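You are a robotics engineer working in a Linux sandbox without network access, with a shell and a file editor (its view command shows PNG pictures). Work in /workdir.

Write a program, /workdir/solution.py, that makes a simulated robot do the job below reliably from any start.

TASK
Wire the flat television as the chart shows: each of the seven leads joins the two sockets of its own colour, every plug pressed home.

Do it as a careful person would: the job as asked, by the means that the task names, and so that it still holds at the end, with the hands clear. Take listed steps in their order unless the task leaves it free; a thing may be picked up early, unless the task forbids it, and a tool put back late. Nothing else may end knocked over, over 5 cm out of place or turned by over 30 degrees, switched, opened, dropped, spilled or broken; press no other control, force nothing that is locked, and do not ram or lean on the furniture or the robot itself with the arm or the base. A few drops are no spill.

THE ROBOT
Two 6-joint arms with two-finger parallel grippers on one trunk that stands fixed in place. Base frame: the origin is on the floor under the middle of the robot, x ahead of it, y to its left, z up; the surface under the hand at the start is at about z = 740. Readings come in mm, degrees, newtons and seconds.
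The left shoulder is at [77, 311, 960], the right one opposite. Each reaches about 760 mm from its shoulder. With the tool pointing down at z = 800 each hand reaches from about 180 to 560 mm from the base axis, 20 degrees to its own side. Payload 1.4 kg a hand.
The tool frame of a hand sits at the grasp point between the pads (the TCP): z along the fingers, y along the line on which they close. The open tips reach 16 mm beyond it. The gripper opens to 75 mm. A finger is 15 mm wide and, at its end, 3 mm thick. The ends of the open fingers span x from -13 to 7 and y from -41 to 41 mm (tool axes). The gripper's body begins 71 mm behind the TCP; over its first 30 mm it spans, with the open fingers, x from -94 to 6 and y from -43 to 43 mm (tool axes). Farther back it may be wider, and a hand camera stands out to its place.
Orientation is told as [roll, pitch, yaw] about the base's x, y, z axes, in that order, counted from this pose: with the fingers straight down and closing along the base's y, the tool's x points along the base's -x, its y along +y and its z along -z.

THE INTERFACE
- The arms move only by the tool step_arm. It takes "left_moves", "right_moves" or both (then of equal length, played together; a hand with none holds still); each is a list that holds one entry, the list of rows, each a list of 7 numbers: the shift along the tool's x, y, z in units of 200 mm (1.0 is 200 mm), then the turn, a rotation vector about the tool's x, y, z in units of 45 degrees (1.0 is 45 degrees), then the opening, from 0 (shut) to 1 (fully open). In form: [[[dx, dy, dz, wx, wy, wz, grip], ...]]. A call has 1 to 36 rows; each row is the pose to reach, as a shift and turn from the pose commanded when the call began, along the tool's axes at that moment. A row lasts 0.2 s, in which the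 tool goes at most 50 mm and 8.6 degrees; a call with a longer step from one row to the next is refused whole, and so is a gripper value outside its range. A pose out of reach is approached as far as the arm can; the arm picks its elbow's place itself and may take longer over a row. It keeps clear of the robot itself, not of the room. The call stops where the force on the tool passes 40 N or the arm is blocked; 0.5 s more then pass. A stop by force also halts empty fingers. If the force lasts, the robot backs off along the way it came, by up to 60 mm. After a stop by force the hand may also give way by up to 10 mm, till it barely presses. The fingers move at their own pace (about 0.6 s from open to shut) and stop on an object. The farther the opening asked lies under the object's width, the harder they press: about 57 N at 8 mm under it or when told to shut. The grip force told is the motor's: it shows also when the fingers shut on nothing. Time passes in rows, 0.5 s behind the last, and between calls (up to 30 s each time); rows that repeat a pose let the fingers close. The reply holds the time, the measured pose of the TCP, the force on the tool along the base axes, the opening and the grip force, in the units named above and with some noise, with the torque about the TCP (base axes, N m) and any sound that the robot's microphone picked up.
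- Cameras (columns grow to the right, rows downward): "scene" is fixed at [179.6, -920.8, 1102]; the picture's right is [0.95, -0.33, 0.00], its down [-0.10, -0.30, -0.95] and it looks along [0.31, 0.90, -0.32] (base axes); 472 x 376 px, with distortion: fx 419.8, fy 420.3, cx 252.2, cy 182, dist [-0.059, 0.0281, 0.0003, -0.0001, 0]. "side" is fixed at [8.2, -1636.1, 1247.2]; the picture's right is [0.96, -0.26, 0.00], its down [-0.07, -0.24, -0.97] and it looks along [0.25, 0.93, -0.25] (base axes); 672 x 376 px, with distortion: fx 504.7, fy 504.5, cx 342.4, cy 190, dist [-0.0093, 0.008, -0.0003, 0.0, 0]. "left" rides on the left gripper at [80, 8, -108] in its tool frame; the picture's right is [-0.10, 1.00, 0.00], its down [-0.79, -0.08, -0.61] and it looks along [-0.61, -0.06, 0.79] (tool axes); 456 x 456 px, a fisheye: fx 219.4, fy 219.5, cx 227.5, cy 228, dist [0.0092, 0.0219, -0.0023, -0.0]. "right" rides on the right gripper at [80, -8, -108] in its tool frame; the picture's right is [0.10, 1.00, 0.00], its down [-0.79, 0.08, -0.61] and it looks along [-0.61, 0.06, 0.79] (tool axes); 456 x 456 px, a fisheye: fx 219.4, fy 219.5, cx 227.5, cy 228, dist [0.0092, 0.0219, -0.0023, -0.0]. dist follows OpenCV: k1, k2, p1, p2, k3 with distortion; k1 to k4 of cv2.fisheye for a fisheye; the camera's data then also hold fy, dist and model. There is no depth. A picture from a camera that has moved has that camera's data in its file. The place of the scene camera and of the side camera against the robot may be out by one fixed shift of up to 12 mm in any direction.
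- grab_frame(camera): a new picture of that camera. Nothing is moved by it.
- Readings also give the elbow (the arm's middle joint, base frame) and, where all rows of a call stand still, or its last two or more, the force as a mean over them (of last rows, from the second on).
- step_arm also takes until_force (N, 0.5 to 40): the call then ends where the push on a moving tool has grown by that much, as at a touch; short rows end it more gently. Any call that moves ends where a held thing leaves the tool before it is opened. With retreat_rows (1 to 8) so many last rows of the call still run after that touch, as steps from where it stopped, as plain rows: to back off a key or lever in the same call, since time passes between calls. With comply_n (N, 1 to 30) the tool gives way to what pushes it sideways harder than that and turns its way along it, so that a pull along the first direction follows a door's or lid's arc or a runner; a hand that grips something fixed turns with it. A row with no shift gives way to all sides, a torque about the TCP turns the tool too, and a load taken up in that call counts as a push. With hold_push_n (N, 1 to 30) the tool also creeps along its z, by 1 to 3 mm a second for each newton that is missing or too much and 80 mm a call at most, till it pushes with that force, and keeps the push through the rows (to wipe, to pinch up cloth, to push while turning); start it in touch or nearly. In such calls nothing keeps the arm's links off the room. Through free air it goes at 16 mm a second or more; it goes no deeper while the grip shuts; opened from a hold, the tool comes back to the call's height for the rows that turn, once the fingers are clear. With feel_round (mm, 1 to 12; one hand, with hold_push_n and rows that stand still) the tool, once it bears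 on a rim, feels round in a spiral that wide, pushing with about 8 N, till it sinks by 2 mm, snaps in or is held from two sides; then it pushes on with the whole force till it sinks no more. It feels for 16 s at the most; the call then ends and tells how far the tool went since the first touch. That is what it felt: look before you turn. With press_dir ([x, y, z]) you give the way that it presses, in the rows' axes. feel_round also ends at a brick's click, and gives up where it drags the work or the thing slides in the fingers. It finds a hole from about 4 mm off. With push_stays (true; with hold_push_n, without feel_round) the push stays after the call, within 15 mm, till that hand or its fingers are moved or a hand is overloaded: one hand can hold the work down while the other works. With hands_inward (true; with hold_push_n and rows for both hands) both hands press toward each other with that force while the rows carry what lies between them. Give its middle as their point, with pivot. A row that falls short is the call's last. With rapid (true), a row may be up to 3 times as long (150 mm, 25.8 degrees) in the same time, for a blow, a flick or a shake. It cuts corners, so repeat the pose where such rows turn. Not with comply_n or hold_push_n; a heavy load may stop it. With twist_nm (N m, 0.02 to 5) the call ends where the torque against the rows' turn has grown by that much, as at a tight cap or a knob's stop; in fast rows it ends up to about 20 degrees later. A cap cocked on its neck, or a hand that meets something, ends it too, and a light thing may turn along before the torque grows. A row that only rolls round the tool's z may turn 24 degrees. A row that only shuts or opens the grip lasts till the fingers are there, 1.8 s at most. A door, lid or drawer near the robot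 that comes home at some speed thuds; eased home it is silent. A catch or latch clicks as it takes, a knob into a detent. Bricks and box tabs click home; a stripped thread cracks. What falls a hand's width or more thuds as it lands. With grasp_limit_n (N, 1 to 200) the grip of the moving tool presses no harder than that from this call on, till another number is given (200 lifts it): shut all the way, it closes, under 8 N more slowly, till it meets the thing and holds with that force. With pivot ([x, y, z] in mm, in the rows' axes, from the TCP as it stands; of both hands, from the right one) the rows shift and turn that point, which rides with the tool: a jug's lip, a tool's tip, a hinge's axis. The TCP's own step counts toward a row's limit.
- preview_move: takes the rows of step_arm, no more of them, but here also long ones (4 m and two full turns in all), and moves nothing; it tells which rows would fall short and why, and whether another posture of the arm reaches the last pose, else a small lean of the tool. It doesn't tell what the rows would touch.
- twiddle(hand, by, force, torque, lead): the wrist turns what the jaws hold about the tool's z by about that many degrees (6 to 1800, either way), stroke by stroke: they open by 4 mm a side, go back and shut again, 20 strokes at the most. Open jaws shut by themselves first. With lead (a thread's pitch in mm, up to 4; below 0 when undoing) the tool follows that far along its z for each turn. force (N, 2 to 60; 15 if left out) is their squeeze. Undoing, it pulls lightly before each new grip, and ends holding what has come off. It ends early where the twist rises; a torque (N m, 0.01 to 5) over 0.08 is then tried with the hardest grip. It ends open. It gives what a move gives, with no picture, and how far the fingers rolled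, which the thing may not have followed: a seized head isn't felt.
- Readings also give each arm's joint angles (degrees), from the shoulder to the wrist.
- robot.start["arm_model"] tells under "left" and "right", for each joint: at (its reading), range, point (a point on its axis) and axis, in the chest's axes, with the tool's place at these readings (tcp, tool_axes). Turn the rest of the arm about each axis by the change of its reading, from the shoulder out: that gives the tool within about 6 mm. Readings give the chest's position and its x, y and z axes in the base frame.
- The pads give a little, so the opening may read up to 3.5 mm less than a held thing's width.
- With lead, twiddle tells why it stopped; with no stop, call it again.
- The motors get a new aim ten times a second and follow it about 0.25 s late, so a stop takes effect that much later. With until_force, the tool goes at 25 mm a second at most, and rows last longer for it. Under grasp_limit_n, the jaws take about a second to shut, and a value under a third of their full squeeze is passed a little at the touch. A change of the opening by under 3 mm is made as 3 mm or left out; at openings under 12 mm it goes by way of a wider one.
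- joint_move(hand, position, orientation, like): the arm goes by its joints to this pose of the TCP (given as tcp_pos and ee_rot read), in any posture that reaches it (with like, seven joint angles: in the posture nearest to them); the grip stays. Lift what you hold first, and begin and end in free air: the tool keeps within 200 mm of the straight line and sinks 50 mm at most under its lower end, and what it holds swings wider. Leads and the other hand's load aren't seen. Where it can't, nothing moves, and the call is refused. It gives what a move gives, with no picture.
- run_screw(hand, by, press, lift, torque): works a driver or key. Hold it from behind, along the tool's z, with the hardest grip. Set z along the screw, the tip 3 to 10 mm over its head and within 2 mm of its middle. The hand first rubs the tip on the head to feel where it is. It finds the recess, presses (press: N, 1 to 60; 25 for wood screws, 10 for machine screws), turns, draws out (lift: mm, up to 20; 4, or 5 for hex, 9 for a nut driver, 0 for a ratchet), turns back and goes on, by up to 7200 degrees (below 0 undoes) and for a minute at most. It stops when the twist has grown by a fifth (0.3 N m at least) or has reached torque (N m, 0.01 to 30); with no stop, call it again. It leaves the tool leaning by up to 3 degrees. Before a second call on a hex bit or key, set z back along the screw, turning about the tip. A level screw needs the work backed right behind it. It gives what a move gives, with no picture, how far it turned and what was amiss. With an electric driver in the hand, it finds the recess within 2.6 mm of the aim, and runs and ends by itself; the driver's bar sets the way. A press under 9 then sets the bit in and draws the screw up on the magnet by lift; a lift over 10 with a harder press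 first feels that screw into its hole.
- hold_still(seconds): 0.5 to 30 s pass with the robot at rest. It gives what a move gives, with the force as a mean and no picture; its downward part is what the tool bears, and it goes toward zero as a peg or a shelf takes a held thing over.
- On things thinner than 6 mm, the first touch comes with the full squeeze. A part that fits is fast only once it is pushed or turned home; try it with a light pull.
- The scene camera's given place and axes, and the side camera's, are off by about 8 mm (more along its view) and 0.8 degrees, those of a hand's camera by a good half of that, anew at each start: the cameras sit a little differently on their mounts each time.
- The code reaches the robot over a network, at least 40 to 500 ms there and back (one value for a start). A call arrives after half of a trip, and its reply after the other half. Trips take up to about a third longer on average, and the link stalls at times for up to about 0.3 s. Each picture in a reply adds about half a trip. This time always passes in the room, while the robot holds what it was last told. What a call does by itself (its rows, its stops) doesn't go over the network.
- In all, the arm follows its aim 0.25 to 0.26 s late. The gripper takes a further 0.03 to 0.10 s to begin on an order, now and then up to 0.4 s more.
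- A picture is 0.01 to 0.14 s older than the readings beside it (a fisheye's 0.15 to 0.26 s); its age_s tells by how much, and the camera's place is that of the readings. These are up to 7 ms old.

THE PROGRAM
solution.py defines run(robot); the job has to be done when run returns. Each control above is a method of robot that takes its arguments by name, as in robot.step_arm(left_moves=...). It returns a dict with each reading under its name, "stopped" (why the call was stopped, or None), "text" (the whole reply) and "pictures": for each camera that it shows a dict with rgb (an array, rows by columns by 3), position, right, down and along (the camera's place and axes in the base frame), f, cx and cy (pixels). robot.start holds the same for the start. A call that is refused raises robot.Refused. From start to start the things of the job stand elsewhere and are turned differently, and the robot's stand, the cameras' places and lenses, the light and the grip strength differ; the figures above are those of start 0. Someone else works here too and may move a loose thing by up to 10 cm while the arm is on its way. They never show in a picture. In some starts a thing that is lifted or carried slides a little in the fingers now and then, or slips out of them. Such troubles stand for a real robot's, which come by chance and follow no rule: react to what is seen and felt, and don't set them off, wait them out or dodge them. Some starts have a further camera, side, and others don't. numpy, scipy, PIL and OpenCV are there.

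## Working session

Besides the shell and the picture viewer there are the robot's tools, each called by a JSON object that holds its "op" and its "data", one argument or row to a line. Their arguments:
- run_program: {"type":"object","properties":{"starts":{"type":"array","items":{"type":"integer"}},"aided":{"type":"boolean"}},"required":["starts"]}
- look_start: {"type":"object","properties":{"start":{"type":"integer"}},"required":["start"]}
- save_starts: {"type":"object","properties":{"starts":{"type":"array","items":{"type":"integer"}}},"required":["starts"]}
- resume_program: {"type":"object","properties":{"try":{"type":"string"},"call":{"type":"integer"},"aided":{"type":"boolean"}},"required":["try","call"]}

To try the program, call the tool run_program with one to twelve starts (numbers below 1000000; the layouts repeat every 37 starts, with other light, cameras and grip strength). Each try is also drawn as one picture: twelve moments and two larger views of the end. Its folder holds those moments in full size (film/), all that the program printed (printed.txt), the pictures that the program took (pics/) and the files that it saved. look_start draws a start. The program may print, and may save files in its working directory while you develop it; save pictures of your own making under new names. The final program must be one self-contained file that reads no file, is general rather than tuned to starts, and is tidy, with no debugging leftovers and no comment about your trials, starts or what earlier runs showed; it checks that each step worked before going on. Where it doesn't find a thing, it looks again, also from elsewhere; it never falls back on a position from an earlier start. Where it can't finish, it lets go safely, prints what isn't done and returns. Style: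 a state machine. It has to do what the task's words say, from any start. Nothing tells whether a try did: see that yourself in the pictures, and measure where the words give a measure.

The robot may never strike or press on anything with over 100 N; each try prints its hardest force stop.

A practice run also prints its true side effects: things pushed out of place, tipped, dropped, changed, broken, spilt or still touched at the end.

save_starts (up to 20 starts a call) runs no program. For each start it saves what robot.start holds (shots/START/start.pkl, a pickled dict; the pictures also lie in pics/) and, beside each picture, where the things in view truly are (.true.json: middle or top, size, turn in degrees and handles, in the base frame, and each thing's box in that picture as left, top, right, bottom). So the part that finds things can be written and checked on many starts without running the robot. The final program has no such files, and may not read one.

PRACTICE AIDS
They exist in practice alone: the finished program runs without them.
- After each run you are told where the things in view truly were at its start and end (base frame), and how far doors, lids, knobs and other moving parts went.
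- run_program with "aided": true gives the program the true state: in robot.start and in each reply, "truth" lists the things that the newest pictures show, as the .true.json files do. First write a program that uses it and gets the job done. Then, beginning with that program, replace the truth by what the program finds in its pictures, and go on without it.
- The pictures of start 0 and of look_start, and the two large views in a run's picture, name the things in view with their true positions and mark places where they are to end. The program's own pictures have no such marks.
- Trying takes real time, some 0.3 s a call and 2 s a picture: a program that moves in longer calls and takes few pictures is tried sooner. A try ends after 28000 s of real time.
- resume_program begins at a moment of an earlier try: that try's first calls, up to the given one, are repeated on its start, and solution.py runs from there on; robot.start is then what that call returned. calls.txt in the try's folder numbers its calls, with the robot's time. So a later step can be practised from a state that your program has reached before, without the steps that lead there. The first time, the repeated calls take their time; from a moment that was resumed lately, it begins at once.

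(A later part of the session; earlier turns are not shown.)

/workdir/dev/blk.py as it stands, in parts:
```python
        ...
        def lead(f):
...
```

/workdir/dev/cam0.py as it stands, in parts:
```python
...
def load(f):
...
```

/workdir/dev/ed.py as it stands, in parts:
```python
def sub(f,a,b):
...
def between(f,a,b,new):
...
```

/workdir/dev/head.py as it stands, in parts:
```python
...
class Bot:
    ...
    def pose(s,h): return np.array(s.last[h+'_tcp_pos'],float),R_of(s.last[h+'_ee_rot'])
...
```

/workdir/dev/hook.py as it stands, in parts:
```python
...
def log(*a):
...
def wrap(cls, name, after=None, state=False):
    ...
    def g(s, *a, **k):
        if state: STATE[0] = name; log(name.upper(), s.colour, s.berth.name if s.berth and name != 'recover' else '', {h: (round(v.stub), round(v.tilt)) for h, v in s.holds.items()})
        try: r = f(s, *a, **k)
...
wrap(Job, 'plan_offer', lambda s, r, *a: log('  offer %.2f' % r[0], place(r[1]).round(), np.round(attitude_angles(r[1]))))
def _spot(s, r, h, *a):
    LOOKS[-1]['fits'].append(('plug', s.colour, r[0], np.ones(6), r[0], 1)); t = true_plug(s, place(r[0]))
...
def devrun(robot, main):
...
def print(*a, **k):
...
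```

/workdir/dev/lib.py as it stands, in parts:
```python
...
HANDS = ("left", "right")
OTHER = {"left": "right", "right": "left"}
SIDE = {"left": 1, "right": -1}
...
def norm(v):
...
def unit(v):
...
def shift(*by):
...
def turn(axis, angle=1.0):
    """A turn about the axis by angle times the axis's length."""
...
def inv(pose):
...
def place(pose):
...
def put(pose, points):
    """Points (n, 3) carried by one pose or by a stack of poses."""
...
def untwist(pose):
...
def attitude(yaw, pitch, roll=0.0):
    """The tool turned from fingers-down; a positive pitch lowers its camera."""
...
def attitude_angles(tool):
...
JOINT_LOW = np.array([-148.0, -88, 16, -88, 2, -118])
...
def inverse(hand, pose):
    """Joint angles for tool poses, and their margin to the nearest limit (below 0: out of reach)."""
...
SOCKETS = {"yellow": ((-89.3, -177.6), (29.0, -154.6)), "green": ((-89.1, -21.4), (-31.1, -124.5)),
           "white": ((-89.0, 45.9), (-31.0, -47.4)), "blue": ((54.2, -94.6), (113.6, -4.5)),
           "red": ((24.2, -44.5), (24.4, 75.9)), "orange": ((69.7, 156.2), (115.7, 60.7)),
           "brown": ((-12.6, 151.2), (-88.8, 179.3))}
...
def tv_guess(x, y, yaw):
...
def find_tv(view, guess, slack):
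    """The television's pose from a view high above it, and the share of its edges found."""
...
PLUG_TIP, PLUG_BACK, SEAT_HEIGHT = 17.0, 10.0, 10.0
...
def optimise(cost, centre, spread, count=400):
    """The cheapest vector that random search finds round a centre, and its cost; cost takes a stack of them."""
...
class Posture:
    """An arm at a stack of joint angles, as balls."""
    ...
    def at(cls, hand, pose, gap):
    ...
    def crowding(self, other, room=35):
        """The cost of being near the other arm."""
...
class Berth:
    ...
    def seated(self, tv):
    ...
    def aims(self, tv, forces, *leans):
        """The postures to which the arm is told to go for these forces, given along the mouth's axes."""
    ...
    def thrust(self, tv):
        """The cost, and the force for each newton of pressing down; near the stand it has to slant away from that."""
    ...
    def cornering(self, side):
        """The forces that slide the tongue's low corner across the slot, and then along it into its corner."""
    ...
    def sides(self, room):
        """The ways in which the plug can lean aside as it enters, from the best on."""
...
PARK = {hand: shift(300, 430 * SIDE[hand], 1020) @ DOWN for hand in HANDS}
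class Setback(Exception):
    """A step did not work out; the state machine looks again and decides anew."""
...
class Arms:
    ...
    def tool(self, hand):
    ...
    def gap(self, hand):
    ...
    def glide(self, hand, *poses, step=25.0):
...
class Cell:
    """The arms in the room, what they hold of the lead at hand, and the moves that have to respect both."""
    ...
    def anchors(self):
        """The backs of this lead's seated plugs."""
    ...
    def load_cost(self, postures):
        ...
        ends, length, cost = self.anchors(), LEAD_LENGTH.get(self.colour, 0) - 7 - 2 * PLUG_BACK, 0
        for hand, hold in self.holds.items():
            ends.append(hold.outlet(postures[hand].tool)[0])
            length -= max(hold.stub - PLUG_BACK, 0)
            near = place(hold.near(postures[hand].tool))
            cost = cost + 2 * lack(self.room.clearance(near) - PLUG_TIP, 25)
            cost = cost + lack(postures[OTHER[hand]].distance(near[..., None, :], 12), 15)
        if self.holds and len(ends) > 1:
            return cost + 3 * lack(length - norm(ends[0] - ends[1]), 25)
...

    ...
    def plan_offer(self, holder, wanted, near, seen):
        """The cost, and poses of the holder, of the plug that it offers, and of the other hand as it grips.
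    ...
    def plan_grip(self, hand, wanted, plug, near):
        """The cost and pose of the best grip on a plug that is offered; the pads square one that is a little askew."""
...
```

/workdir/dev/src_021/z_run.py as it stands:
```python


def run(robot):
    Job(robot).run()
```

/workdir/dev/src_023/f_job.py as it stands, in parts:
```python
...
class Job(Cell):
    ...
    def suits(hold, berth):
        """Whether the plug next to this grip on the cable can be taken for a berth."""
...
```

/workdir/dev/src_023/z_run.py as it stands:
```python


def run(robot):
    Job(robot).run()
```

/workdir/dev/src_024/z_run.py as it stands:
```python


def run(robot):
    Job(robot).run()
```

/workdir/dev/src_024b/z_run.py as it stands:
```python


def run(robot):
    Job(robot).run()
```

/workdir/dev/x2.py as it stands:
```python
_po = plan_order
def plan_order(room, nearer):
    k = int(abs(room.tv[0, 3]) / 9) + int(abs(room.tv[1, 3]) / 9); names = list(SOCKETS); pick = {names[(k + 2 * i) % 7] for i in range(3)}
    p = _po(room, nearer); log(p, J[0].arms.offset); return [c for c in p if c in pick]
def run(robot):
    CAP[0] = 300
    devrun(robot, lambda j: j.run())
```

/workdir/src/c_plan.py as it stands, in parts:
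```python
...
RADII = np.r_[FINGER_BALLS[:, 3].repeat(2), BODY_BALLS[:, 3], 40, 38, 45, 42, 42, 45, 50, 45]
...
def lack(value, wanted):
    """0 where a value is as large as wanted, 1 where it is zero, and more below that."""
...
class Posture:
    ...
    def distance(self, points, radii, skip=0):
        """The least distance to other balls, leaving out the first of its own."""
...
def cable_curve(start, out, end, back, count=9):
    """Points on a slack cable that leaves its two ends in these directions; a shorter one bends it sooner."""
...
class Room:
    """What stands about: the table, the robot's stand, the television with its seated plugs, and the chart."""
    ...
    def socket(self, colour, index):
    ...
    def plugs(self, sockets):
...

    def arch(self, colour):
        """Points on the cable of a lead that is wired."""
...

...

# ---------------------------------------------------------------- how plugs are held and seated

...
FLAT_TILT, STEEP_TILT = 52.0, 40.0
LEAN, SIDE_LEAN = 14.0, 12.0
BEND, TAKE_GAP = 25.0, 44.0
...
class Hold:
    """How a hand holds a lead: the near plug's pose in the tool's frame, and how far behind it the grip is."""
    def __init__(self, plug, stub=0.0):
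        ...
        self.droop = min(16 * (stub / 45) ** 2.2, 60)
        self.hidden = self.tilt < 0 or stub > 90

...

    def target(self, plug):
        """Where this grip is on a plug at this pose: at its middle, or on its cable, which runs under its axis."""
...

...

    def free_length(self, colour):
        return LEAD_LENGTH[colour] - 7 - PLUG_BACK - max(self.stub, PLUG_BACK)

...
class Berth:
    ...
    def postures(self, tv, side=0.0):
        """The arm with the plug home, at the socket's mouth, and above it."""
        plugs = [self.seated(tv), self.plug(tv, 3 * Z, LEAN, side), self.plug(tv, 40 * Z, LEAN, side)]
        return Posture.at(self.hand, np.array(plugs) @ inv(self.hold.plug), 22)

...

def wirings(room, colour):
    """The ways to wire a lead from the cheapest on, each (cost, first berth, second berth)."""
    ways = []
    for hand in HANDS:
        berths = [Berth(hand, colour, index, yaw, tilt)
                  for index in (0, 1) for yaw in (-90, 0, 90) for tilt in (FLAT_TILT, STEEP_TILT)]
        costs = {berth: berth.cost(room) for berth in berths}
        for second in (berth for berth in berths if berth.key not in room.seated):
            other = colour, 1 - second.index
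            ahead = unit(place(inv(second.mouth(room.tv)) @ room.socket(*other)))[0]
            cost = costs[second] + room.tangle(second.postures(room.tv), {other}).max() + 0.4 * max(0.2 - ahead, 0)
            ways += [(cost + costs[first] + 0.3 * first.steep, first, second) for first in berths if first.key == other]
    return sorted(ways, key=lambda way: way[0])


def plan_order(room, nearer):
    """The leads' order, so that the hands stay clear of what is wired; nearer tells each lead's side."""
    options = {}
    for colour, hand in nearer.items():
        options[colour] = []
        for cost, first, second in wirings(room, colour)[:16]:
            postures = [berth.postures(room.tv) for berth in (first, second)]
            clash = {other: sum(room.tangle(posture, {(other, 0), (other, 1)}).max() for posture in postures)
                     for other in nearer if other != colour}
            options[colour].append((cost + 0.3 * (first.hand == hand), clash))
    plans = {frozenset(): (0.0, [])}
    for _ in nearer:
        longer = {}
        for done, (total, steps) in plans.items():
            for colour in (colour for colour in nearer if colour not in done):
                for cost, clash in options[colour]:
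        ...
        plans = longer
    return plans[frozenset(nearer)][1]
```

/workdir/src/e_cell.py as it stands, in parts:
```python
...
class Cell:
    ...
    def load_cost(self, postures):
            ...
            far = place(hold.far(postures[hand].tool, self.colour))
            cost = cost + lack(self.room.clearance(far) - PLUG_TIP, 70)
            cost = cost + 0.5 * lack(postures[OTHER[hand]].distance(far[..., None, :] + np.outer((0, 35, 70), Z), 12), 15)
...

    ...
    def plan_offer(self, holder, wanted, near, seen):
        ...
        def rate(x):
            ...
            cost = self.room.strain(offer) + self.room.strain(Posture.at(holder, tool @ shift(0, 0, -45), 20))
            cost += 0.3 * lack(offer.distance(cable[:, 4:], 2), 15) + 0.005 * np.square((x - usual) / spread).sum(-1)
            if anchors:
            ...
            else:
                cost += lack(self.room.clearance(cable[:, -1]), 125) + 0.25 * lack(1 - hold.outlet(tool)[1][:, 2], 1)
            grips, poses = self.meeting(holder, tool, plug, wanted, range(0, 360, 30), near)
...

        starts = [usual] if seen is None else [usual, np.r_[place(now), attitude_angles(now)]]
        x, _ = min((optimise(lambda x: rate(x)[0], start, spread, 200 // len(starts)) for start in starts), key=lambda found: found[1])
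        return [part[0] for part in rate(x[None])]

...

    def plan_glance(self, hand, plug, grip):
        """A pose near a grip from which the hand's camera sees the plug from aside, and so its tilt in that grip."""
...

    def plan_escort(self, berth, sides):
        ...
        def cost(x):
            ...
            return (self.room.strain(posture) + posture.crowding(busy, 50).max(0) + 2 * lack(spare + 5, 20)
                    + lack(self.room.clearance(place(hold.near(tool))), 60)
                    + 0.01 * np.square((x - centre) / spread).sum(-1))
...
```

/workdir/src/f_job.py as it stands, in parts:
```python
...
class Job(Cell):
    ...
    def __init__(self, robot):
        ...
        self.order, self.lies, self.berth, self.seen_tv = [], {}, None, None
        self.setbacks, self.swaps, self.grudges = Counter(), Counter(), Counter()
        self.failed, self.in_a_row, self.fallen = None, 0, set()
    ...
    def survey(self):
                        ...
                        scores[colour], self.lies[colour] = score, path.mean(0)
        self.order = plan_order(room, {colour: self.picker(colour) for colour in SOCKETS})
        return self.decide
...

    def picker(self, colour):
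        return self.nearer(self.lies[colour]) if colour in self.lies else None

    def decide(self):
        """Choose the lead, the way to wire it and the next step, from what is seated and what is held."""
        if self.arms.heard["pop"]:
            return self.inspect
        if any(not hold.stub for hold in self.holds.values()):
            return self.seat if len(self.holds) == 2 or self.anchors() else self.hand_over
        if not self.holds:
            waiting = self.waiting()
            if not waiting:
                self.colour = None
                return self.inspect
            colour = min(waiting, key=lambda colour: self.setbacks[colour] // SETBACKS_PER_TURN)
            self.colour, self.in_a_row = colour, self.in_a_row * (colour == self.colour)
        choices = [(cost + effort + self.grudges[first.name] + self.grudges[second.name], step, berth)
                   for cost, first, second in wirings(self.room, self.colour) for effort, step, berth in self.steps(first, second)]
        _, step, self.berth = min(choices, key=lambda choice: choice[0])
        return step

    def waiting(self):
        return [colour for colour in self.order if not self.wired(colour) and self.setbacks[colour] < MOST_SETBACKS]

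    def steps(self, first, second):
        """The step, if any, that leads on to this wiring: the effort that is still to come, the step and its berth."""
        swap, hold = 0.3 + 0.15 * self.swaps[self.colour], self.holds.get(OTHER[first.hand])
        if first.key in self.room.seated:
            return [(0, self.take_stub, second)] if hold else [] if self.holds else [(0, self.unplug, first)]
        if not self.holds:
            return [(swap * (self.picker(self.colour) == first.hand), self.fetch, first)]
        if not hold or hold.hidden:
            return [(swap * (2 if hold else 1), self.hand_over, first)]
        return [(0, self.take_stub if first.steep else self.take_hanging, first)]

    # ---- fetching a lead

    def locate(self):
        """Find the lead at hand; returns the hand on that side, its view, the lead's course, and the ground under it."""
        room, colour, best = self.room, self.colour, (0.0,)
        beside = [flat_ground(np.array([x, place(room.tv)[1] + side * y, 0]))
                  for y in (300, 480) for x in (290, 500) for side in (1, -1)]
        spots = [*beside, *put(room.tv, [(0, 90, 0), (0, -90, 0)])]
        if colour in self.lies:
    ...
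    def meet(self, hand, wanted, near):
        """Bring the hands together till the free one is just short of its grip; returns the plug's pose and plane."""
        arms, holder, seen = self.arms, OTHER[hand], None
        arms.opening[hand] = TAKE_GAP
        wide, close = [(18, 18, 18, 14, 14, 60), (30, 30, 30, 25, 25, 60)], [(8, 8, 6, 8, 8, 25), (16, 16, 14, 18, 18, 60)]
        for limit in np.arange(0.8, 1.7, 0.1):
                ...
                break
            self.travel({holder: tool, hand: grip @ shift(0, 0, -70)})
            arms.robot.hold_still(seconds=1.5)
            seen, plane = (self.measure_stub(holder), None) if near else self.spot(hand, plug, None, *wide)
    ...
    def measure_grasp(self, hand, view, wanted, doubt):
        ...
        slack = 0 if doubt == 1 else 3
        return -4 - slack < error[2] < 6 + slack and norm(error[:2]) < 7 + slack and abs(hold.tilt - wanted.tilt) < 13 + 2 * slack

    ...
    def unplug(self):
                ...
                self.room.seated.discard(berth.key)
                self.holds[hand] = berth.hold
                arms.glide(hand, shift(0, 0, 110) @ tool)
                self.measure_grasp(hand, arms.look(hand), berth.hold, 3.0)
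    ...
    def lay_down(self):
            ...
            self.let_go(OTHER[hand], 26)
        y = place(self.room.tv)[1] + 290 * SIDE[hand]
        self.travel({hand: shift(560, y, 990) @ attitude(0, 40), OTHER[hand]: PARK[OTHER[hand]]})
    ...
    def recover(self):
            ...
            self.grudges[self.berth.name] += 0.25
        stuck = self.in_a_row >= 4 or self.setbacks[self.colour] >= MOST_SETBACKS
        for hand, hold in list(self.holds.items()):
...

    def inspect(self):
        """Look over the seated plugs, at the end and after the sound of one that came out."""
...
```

```bash
cd /workdir; cp -r src dev/src_025; cd dev; cat > e30.py <<'E'
from ed import *
# ---- room: arches
between('c_plan.py','    def arch(self, colour):','# ---------------------------------------------------------------- how plugs','''    def arches(self, sockets):
        """Points on the cables that run between these sockets."""
        ends = [put(self.tv, [(*xy, 20) for xy in SOCKETS[colour]]) for colour, index in sockets if index and (colour, 0) in sockets]
        return np.vstack([0 * Z, *(cable_curve(a, 1.4 * Z, b, 1.4 * Z)[1:-1] for a, b in ends)])

    def headroom(self, points):
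        """The clearance from the wired cables as well."""
        return np.minimum(self.clearance(points), norm(points[..., None, :] - self.arches(self.seated)).min(-1))

    def tangle(self, posture, sockets, skip=0, care=0.15):
        """The cost of being near the plugs in these sockets and near the cables between them."""
        if not sockets:
            return 0
        return (3 * lack(posture.distance(self.plugs(sockets), 10, skip), 12)
                + care * np.minimum(lack(posture.distance(self.arches(sockets), 3), 22 + 20 * care), 3))

    def strain(self, posture, room=30, skip=0):
        """The cost of a posture: near a joint's limit, near straight, or nearer than room to anything.

        Fingers that are at work on something are skipped, and their hand may brush a cable.
        """
        clearance = (self.clearance(posture.balls) - RADII)[..., skip:].min(-1)
        base = posture.distance(np.array([[60, -300 * SIDE[posture.hand], z] for z in (890, 960)]), 60)
        return (3 * lack(posture.margin, 9) + 0.5 * lack(posture.q[..., 2] - JOINT_LOW[2], 35) + 3 * lack(clearance, room)
                + 3 * lack(base, 30) + self.tangle(posture, self.seated, skip, 0.15 if skip else 1.3))


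''')
sub('c_plan.py','''    def target(self, plug):''','''    def suits(self, wanted):
        """Whether this hold does for the one that is wanted."""
        if wanted.stub:
            return self.stub and not self.hidden
        return not self.stub and self.wide == wanted.wide and self.tilt < wanted.tilt + 11

    def target(self, plug):''')
sub('c_plan.py','''    def free_length(self, colour):''','''    def draping(self, tool):
        """The cost of an attitude in which the free cable would come to rest on the hand."""
        if self.stub:
            return 0.25 * lack(1 - self.outlet(tool)[1][..., 2], 1)
        return lack(tool[..., 2, :3] @ [0.74, 0, -0.67], 0.8)

    def free_length(self, colour):''')
sub('c_plan.py','''self.plug(tv, 40 * Z, LEAN, side)]''','''self.plug(tv, HOVER * Z, LEAN, side)]''')
sub('c_plan.py','''LEAN, SIDE_LEAN = 14.0, 12.0''','''LEAN, SIDE_LEAN, HOVER = 14.0, 12.0, 100.0''')
between('c_plan.py','def wirings(room, colour):','    plans = {frozenset()','''def wirings(room, colour):
    """The ways to wire a lead from the cheapest on, each (cost, first berth, second berth).

    It is easier with a plug in each hand; where only one hand reaches the sockets, the other feeds it the lead.
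    """
    berths = [Berth(hand, colour, index, yaw, tilt)
              for hand, index, yaw, tilt in product(HANDS, (0, 1), (-90, 0, 90), (FLAT_TILT, STEEP_TILT))]
    costs, ways = {berth: berth.cost(room) for berth in berths}, []
    for second in (berth for berth in berths if berth.key not in room.seated):
        other = colour, 1 - second.index
        ahead = unit(place(inv(second.mouth(room.tv)) @ room.socket(*other)))[0]
        cost = costs[second] + room.tangle(second.postures(room.tv), {other}).max() + 0.4 * max(0.2 - ahead, 0)
        for first in (berth for berth in berths if berth.key == other):
            if first.hand == second.hand or not (first.steep or second.steep):
                feeding = (0.7 + 0.3 * first.steep) * (first.hand == second.hand)
                ways.append((cost + (other not in room.seated) * feeding + costs[first], first, second))
    return sorted(ways, key=lambda way: way[0])


def plan_order(room):
    """The leads' order, so that the hands stay clear of what is wired."""
    options = {}
    for colour in SOCKETS:
        options[colour] = []
        for cost, first, second in wirings(room, colour)[:20]:
            postures = [berth.postures(room.tv) for berth in (first, second)]
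            clash = {other: sum(room.tangle(posture, {(other, 0), (other, 1)}).max() for posture in postures)
                     for other in SOCKETS if other != colour}
            options[colour].append((cost, clash))
''')
sub('c_plan.py','''    for _ in nearer:''','''    for _ in SOCKETS:''')
sub('c_plan.py','''(colour for colour in nearer if colour not in done)''','''(colour for colour in SOCKETS if colour not in done)''')
sub('c_plan.py','''plans[frozenset(nearer)][1]''','''plans[frozenset(SOCKETS)][1]''')
# ---- cell
sub('e_cell.py','''cost = cost + lack(self.room.clearance(far) - PLUG_TIP, 70)''','''cost = cost + lack(self.room.headroom(far) - PLUG_TIP, 70)''')
sub('e_cell.py','''lack(self.room.clearance(cable[:, -1]), 125) + 0.25 * lack(1 - hold.outlet(tool)[1][:, 2], 1)''','''lack(self.room.clearance(cable[:, -1]), 125) + lack(self.room.headroom(cable[:, -1]), 85) + hold.draping(tool)''')
sub('e_cell.py','''        starts = [usual] if seen is None else [usual, np.r_[place(now), attitude_angles(now)]]
''','''        starts = [usual] if hold.stub else [usual + [0, 0, 40, 0, 5, roll] for roll in (-110, 110)]
        starts += [] if seen is None else [np.r_[place(now), attitude_angles(now)]]
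''')
sub('e_cell.py','''0.005 * np.square((x - usual) / spread).sum(-1)''','''0.004 * np.square((x - usual) / spread).sum(-1)''')
sub('e_cell.py','''    def plan_glance(self''','''    def plan_lowering(self, hand, tool):
        """The pose in which a hand brings its end of the lead to just above where that will hang from the other hand."""
        holder = OTHER[hand]
        plug = shift(30 * Z) @ self.holds[holder].far(tool, self.colour)
        costs, poses = self.meeting(holder, tool[None], plug[None], self.holds[hand], range(0, 360, 15), False)
        return poses[np.argmin(costs[:, 0] + 0.03 * np.square(poses[:, 0] - self.arms.tool(hand))[:, :3, :3].sum((1, 2))), 0]

    def plan_glance(self''')
sub('e_cell.py','''lack(self.room.clearance(place(hold.near(tool))), 60)''','''lack(self.room.headroom(place(hold.near(tool))), 60)''')
# ---- job
sub('f_job.py','''plan_order(room, {colour: self.picker(colour) for colour in SOCKETS})''','''plan_order(room)''')
between('f_job.py','    def picker(self, colour):','    # ---- fetching a lead','''    def decide(self):
        """Choose the lead, the way to wire it and the next step, from what is seated and what is held."""
        if not self.holds:
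            waiting = self.waiting()
            if self.arms.heard["pop"] or not waiting:
                self.colour = None
                return self.inspect
            colour = min(waiting, key=lambda colour: self.setbacks[colour] // SETBACKS_PER_TURN)
            self.colour, self.in_a_row = colour, self.in_a_row * (colour == self.colour)
        choices = [(cost + effort + self.grudges[first.name] + self.grudges[second.name], step, berth)
                   for cost, first, second in wirings(self.room, self.colour) for effort, step, berth in self.steps(first, second)]
        cost, step, self.berth = min(choices, key=lambda choice: choice[0], default=(np.inf, None, None))
        return self.lay_down if cost > 8 and self.holds else step

    def waiting(self):
        return [colour for colour in self.order if not self.wired(colour) and self.setbacks[colour] < MOST_SETBACKS]

    def steps(self, first, second):
        """The step, if any, that leads on to this wiring: the effort that is still to come, the step and its berth."""
        holds, helper = self.holds, OTHER[first.hand]
        if first.key in self.room.seated:
            if second.hand in holds:
                return [(0, self.seat, second)] if holds[second.hand].suits(second.hold) else []
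            if holds:
                return [(0, self.take_stub, second)] if holds[OTHER[second.hand]].stub else []
            return [(0, self.unplug, first)]
        berths = {second.hand: second, first.hand: first}
        needs = {hand: berths[hand].hold if hand in berths else Hold.on_cable() for hand in HANDS}
        if not holds:
            handy = helper not in berths and self.nearer(self.lies.get(self.colour, X)) == helper
            return [(-0.3 * handy, self.fetch, first)]
        takers = [hand for hand in HANDS if hand not in holds] + [hand for hand in holds if not holds[hand].suits(needs[hand])]
        if not takers:
            return [(0, self.seat, first)]
        berth, effort = berths.get(takers[0], first), 0.3 * len(takers)
        if takers[0] not in berths or berth.steep and helper in takers:
            return [(effort + 0.3 * (takers[0] in berths), self.hand_over, berth)]
        return [(effort, self.take_stub if berth.steep else self.take_hanging, berth)]

''')
sub('f_job.py','''self.setbacks, self.swaps, self.grudges = Counter(), Counter(), Counter()''','''self.setbacks, self.grudges = Counter(), Counter()''')
sub('f_job.py','''            self.travel({holder: tool, hand: grip @ shift(0, 0, -70)})
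''','''            if hand in self.holds:
                self.travel({holder: tool, hand: self.plan_lowering(hand, tool)})
                self.let_go(hand, TAKE_GAP)
                self.setbacks[self.colour] += 0.5
            arms.opening[hand] = TAKE_GAP
            self.travel({holder: tool, hand: grip @ shift(0, 0, -70)})
''')
sub('f_job.py','''        arms, holder, seen = self.arms, OTHER[hand], None
        arms.opening[hand] = TAKE_GAP
''','''        arms, holder, seen = self.arms, OTHER[hand], None
''')
E
grep -n "def sub" -A8 ed.py
```

```text
1:def sub(f,a,b):
2-    f='/workdir/src/'+f if '/' not in f else f
3-    s=open(f).read(); assert s.count(a)==1,(f,a[:60],s.count(a)); open(f,'w').write(s.replace(a,b))
4-def between(f,a,b,new):
5-    f='/workdir/src/'+f if '/' not in f else f
6-    s=open(f).read(); assert s.count(a)==1,(f,a[:60],s.count(a)); i=s.index(a); j=s.index(b,i) if b else len(s); open(f,'w').write(s[:i]+new+s[j:])
```

```bash
cd /workdir/dev; python - <<'E'
s=open('e30.py').read()
i=s.index("sub('e_cell.py','''    def plan_glance(self'''"); j=s.index("# ---- job")
s=s[:i]+'''between('e_cell.py','    def plan_escort(self','',\'\'\'    def plan_slack(self, hand, busy, end, length, spot):
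        """A pose near a spot that keeps a hand off the other arm's postures, and its cable slack up to the other end."""
        hold, centre, spread = self.holds[hand], np.r_[spot, -75 * SIDE[hand], 60, 0], np.array([55, 55, 30, 35, 22, 45.0])

        def cost(x):
            tool = shift(x[:, :3]) @ attitude(*x[:, 3:].T)
            posture, cable = Posture.at(hand, tool, self.arms.opening[hand]), cable_curve(*hold.outlet(tool), *end)
            spare = length - norm(np.diff(cable, axis=-2)).sum(-1)
            return (self.room.strain(posture) + posture.crowding(busy, 50).max(0) + 2 * lack(spare + 5, 20)
                    + lack(self.room.headroom(place(hold.near(tool))), 60) + 0.02 * np.square((x - centre) / spread).sum(-1))

        x, _ = optimise(cost, centre, spread)
        return shift(x[:3]) @ attitude(*x[3:])

    def plan_lowering(self, hand, tool):
        """The pose in which a hand brings its end of the lead to where that will hang from the other hand at this pose."""
        hold, busy = self.holds[OTHER[hand]], Posture.at(OTHER[hand], tool[None, None], 12)
        start, way = hold.outlet(tool)
        length = self.holds[hand].free_length(self.colour) - max(hold.stub - PLUG_BACK, 0)
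        return self.plan_slack(hand, busy, (start, 0.45 * way), length, place(hold.far(tool, self.colour)) + 70 * Z)

    def plan_escort(self, berth, sides):
        """The pose in which the helper holds its end of the lead while the other hand seats its plug."""
        helper, tv = OTHER[berth.hand], self.room.tv
        busy = [berth.postures(tv, lean).q for lean in sides] + [berth.aims(tv, np.outer((12, 30), berth.thrust(tv)[1])).q]
        busy += [berth.aims(tv, berth.cornering(np.sign(lean)), LEAN, lean).q for lean in sides]
        back = place(berth.seated(tv)) + PLUG_BACK * Z
        return self.plan_slack(helper, Posture(berth.hand, np.vstack(busy)[:, None], 22), (back, Z),
                               self.holds[helper].free_length(self.colour), back + [0, 80 * SIDE[helper], 110])
\'\'\')
'''+s[j:]
s=s.replace("""        choices = [(cost + effort + self.grudges[first.name] + self.grudges[second.name], step, berth)
                   for cost, first, second in wirings(self.room, self.colour) for effort, step, berth in self.steps(first, second)]
        cost, step, self.berth = min(choices, key=lambda choice: choice[0], default=(np.inf, None, None))
""","""        choices = [(cost + effort + self.grudges[first.name] + self.grudges[second.name], *step)
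                   for cost, first, second in wirings(self.room, self.colour) for effort, *step in self.steps(first, second)]
        cost, step, self.hand, self.berth = min(choices, key=lambda choice: choice[0], default=(np.inf, None, None, None))
""")
i=s.index('    def steps(self, first, second):'); j=s.index("''')",i)
s=s[:i]+'''    def steps(self, first, second):
        """The step, if any, that leads on to this wiring: the effort still to come, the step, its hand and its berth."""
        holds, helper = self.holds, OTHER[first.hand]
        if first.key in self.room.seated:
            if second.hand in holds:
                return [(0, self.seat, second.hand, second)] if holds[second.hand].suits(second.hold) else []
            if holds:
                return [(0, self.take_stub, second.hand, second)] if holds[OTHER[second.hand]].stub else []
            return [(0, self.unplug, first.hand, first)]
        berths = {second.hand: second, first.hand: first}
        if not holds:
            feeder = None if helper in berths else helper
            return [(-0.3 * (feeder == self.nearer(self.lies.get(self.colour, X))), self.fetch, feeder, first)]
        takers = [hand for hand in HANDS if hand not in holds]
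        takers += [hand for hand in holds if not holds[hand].suits(berths[hand].hold if hand in berths else Hold.on_cable())]
        if not takers:
            return [(0, self.seat, first.hand, first)]
        hand, effort = takers[0], 0.3 * len(takers)
        if hand not in berths or first.steep and helper in takers:
            return [(effort + 0.3 * (hand in berths), self.hand_over, hand, first)]
        return [(effort, self.take_stub if first.steep else self.take_hanging, hand, berths[hand])]

'''+s[j:]
s+='''sub('f_job.py','self.order, self.lies, self.berth, self.seen_tv = [], {}, None, None','self.order, self.lies, self.hand, self.berth, self.seen_tv = [], {}, None, None, None')
sub('f_job.py','swaps = np.array([1 if hand == self.berth.hand else 2 * hold.hidden for hold in holds])','swaps = np.array([1 if self.hand == OTHER[hand] else hold.hidden * (2 if self.hand else 0.5) for hold in holds])')
between('f_job.py','    def hand_over(self):','    # ---- seating a plug',\'\'\'    def hand_over(self):
        """A hand pinches the cable above the plug that hangs from the other hand."""
        self.take(self.hand, Hold.on_cable(), False)
        self.measure_stub(self.hand)
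        return self.decide

    def take_hanging(self):
        """A hand takes the plug that hangs from the other hand."""
        self.take(self.hand, self.berth.hold, False)
        return self.decide

    def take_stub(self):
        """A hand takes the plug next to the helper's fingers, which draw out from between its own and let go."""
        helper = OTHER[self.hand]
        self.take(self.hand, self.berth.hold, True)
        self.arms.glide(helper, self.arms.tool(helper) @ shift(4, 0, -16), step=6)
        self.let_go(helper, 13)
        return self.decide

\'\'\')
sub('f_job.py',"""        if found < 0.35:
            raise Setback("the sockets cannot be made out")
""","""        if found < 0.42:
            moved, score = find_tv(view, self.room.tv, 80)
            if score > 0.6 and norm(place(moved - self.room.tv)) > 10:
                self.room.tv = moved
                raise Setback("the television has been moved")
        if found < 0.35:
            raise Setback("the sockets cannot be made out")
""")
sub('f_job.py',"""        self.travel({hand: self.tool_for(35 * Z, LEAN, sides[0]),
                     helper: self.plan_escort(berth, sides) if helper in self.holds else PARK[helper]})
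""","""        self.travel({hand: self.tool_for(HOVER * Z, LEAN, sides[0]),
                     helper: self.plan_escort(berth, sides) if helper in self.holds else PARK[helper]})
        arms.glide(hand, self.tool_for(35 * Z, LEAN, sides[0]))
""")
sub('f_job.py',"""        self.let_go(self.berth.hand, 26)
        return self.decide
""","""        self.let_go(self.hand, 26)
        self.arms.glide(self.hand, shift(0, 0, 70) @ self.arms.tool(self.hand))
        return self.decide
""")
'''
open('e30.py','w').write(s)
E
python e30.py; cd ..; cat build.sh; sed -n '/def lay_down/,$p' src/f_job.py | head -5
```

```text
#!/bin/bash
cd /workdir; cat src/[a-w]_*.py > dev/lib.py
if [ -z "$1" ]; then cat dev/lib.py src/z_run.py > solution.py; else cat dev/lib.py dev/hook.py $1 > solution.py; fi
python -m py_compile solution.py; python -m pyflakes solution.py 2>/dev/null | head
    def lay_down(self):
        """Put the held lead down on the table, on the side of the hand that holds it."""
        hand = max(self.holds, key=lambda hand: self.holds[hand].stub)
        if OTHER[hand] in self.holds:
            self.let_go(OTHER[hand], 26)
```

```bash
cd /workdir/dev; cat > e31.py <<'E'
from ed import *
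sub('f_job.py',"""            if score > 0.6 and norm(place(moved - self.room.tv)) > 10:
                self.room.tv = moved
""","""            x, y, *_, yaw = untwist(inv(self.room.tv) @ moved)
            if score > 0.6 and np.hypot(x, y) + 3 * abs(yaw) > 12:
                self.room.tv = self.room.tv @ shift(x, y, 0) @ turn(Z, yaw)
""")
sub('f_job.py',"""                self.travel({holder: tool, hand: self.plan_lowering(hand, tool)})
                self.let_go(hand, TAKE_GAP)
                self.setbacks[self.colour] += 0.5
""","""                self.lower(hand, tool)
""")
sub('f_job.py',"""    def hand_over(self):""","""    def lower(self, hand, tool):
        \"\"\"Let one hand's end of the lead down till it hangs from the other hand, which goes to this pose.\"\"\"
        self.travel({OTHER[hand]: tool, hand: self.plan_lowering(hand, tool)})
        self.let_go(hand, TAKE_GAP)
        self.setbacks[self.colour] += 0.5

    def hand_over(self):""")
between('f_job.py','    def lay_down(self):','        y = place(self.room.tv)[1] + 290','''    def lay_down(self):
        """Let go of the lead; unless one end is seated, put it down on the table on the side of the hand that holds it."""
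        hand = max(self.holds, key=lambda hand: self.holds[hand].stub)
        if OTHER[hand] in self.holds:
            self.lower(OTHER[hand], self.plan_offer(hand, Hold.on_cable(), False, None)[1])
        if self.anchors():
            self.let_go(hand, 26)
            return self.decide
''')
between('f_job.py','        stuck = self.in_a_row >= 4','    def inspect(self):','''        for hand, hold in self.holds.items():
            fumbled = failed == self.seat and hand == self.hand and self.in_a_row >= 2
            hold.spoilt |= not hold.stub and (fumbled or arms.gap(hand) < NARROW_GAP[0])
        stuck = self.in_a_row >= 4 or self.setbacks[self.colour] >= MOST_SETBACKS
        return self.lay_down if stuck and self.holds else self.decide

''')
sub('c_plan.py','self.hidden = self.tilt < 0 or stub > 90','self.hidden, self.spoilt = self.tilt < 0 or stub > 90, False')
sub('c_plan.py','return not self.stub and self.wide == wanted.wide and self.tilt < wanted.tilt + 11','return not (self.stub or self.spoilt) and self.wide == wanted.wide and self.tilt < wanted.tilt + 11')
sub('f_job.py','self.holds[hand] = berth.hold\n','self.holds[hand] = Hold(berth.hold.plug)\n')
sub('f_job.py','abs(hold.tilt - wanted.tilt) < 13 + 2 * slack','abs(hold.tilt - wanted.tilt) < 11 + 3 * slack')
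E
python e31.py; cd ..; ./build.sh dev/x2.py; cd dev; cat > tq.py <<'E'
from u import *
class FA:
    def __init__(s): s.t={}; s.opening={h:2 for h in HANDS}
    def tool(s,h): return s.t[h]
    def joints(s,h): return inverse(h,s.t[h])[0]
T=pickle.load(open('tvs.pkl','rb'))
c=Cell.__new__(Cell); c.arms=FA()
def nm(b): return f'{b.hand[0]}{b.index}{"w" if b.hold.wide else "+-"[b.yaw<0]}{"s"*b.steep}'
for k in map(int,sys.argv[1:]):
    c.room=Room(); c.room.tv=tv_guess(*T[k]); t0=time.process_time(); order=plan_order(c.room); print(k,np.round(T[k]),f'{time.process_time()-t0:.1f}s')
    for col in order:
        c.colour=col; cost,a,b=wirings(c.room,col)[0]; out=f'  {col[:3]} {nm(a)} {nm(b)} {cost:.2f}'
        P=OTHER[a.hand]; c.arms.t=dict(PARK)
        for h,hold,w in [(P,Hold.on_cable(),a.hold)]+[(a.hand,a.hold,b.hold)]*(a.hand!=b.hand):
            c.holds={h:hold}
            cost,tool,plug,pose=c.plan_offer(h,w,False,None); c.arms.t={h:tool,OTHER[h]:pose@shift(0,0,-70)}
            g=[c.plan_grip(OTHER[h],w,plug@turn(Z,r),False)[0] for r in range(0,180,20)]
            out+=f' | {cost:.2f} {np.r_[place(tool),attitude_angles(tool)].astype(int)} dr{hold.draping(tool):.2f} '+''.join(str(int(min(x*5,9))) for x in g)
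        print(' '.join(out.split())); c.room.seated|={a.key,b.key}
E
python tq.py 0 3 8
```

```text
0 [447. -19. -10.] 1.0s
ora l1w l0w 1.20 | 0.18 [ 322 -61 1045 96 39 -22] dr0.09 020000000
red r0+ l1- 0.05 | 0.23 [ 384 11 1047 -93 51 21] dr0.13 000110000 | 0.42 [ 414 35 1084 65 31 -81] dr0.12 000000122
blu l1w r0+ 0.44 | 0.20 [ 365 -26 1042 97 44 -21] dr0.11 020000000 | 0.42 [ 359 3 1088 -51 28 66] dr0.19 000000121
whi r1+ l0- 0.00 | 0.20 [ 333 59 1048 -95 45 20] dr0.11 000110000 | 0.49 [ 355 -90 1081 35 30 -71] dr0.18 000001221
yel r1+ l0- 0.18 | 0.22 [ 335 0 1049 -94 48 22] dr0.12 000110000 | 0.36 [ 344 -53 1098 56 29 -83] dr0.10 000000121
gre r1+ l0- 0.61 | 0.21 [ 318 38 1050 -90 40 24] dr0.09 000121000 | 0.41 [ 346 -97 1087 45 26 -67] dr0.17 000001210
bro r0+ l1- 0.38 | 0.20 [ 318 71 1043 -93 38 23] dr0.08 000010000 | 0.45 [ 330 -23 1067 67 28 -47] dr0.32 000000110
3 [396. 101.  -3.] 0.9s
gre r1+ l0- 0.00 | 0.19 [ 315 95 1048 -89 42 22] dr0.10 000110000 | 0.46 [ 312 -56 1089 38 28 -67] dr0.18 000001211
whi r1+ l0- 0.26 | 0.23 [ 365 -29 1052 -106 52 17] dr0.14 000110000 | 0.64 [ 328 -72 1101 64 33 -84] dr0.12 900001234
yel l1- r0+ 0.01 | 0.35 [ 351 -96 1079 82 43 -38] dr0.07 000001210 | 0.62 [ 436 52 1127 -43 35 69] dr0.25 002100000
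red r0+ l1- 0.04 | 0.23 [ 311 20 1067 -93 51 18] dr0.14 000110000 | 0.59 [ 318 -36 1093 56 33 -66] dr0.25 000000131
blu r0+ l1- 0.15 | 0.25 [ 298 26 1047 -85 41 26] dr0.09 000110000 | 0.54 [ 329 -56 1097 53 29 -54] dr0.28 000001210
bro l0- l1-s 1.91 | 0.23 [ 316 -39 1042 98 43 -19] dr0.11 000000000
ora l1- l0- 0.70 | 0.23 [ 317 -77 1064 87 42 -24] dr0.10 000001100
8 [489.  50.   1.] 1.0s
ora l1w l0w 1.20 | 0.18 [ 331 -6 1045 101 39 -21] dr0.09 120000000
red r0+ l1- 0.08 | 0.20 [ 354 37 1054 -95 41 24] dr0.09 000110000 | 0.42 [ 327 -93 1099 48 30 -87] dr0.09 000001123
blu l1w r0+ 0.69 | 0.20 [ 313 -41 1038 93 48 -18] dr0.13 020000000 | 0.53 [ 316 -8 1083 -39 31 67] dr0.22 000000121
gre r1+ l0- 0.00 | 0.19 [ 365 38 1040 -97 41 22] dr0.09 000110000 | 0.42 [ 381 -38 1079 48 26 -69] dr0.16 000001210
whi r1+ l0- 0.26 | 0.20 [ 321 45 1040 -101 42 18] dr0.10 000110000 | 0.55 [ 367 -39 1106 63 32 -71] dr0.20 000001134
yel r1+ l0w 0.46 | 0.21 [ 367 16 1057 -94 49 35] dr0.10 001100000 | 0.57 [ 405 -180 1094 14 28 -79] dr0.12 292100001
bro l0- l1- 0.70 | 0.19 [ 316 -9 1027 104 38 -20] dr0.08 000001000
```

```bash
cd /workdir; cat > dev/x3.py <<'E'
_po = plan_order
def plan_order(room):
    p = _po(room); log(p, J[0].arms.offset); return p
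def run(robot):
    CAP[0] = 340
    devrun(robot, lambda j: j.run())
E
python - <<'E'
s=open('/workdir/dev/hook.py').read()
s=s.replace("log(name.upper(), s.colour, s.berth.name","log(name.upper(), s.colour, s.hand, s.berth.name")
s=s.replace("def _spot(s, r, h, *a):","wrap(Job, 'plan_slack', lambda s, r, h, *a: log('  slack', h, place(r).round(), np.round(attitude_angles(r))))\ndef _spot(s, r, h, *a):")
open('/workdir/dev/hook.py','w').write(s)
E
./build.sh dev/x3.py; sed -n '/^def devrun/,$p' dev/hook.py | cut -c1-170 | head -20
```

```text
def devrun(robot, main):
    t = time.process_time(); J[0] = Job(Proxy(robot))
    try: main(J[0])
    except Exception as e: print(repr(e)[:150]); log(traceback.format_exc())
    pickle.dump(LOOKS, open('L.pkl', 'wb'))
    print('seated', len(J[0].room.seated), 'cpu', round(time.process_time() - t)); log('WALL', {k: round(v) for k, v in WALL.items()})
_print = print
def print(*a, **k):
    if k or not str(a[0]).split(',')[0] in (*SOCKETS, 'start'): _print(*a, **k)
LAYOUTS = {0: [('blu', 357, 267), ('blu', 600, 248), ('bro', 500, -335), ('bro', 706, -254), ('ora', 306, 286), ('ora', 524, 391), ('red', 470, -473), ('red', 712, -388),
def layout(robot):
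    mine = {(t['name'][:3], int(t['centre'][0]), int(t['centre'][1])) for t in robot.start.get('truth') or []}
    return max(LAYOUTS, key=lambda k: len(mine & set(LAYOUTS[k])))
```

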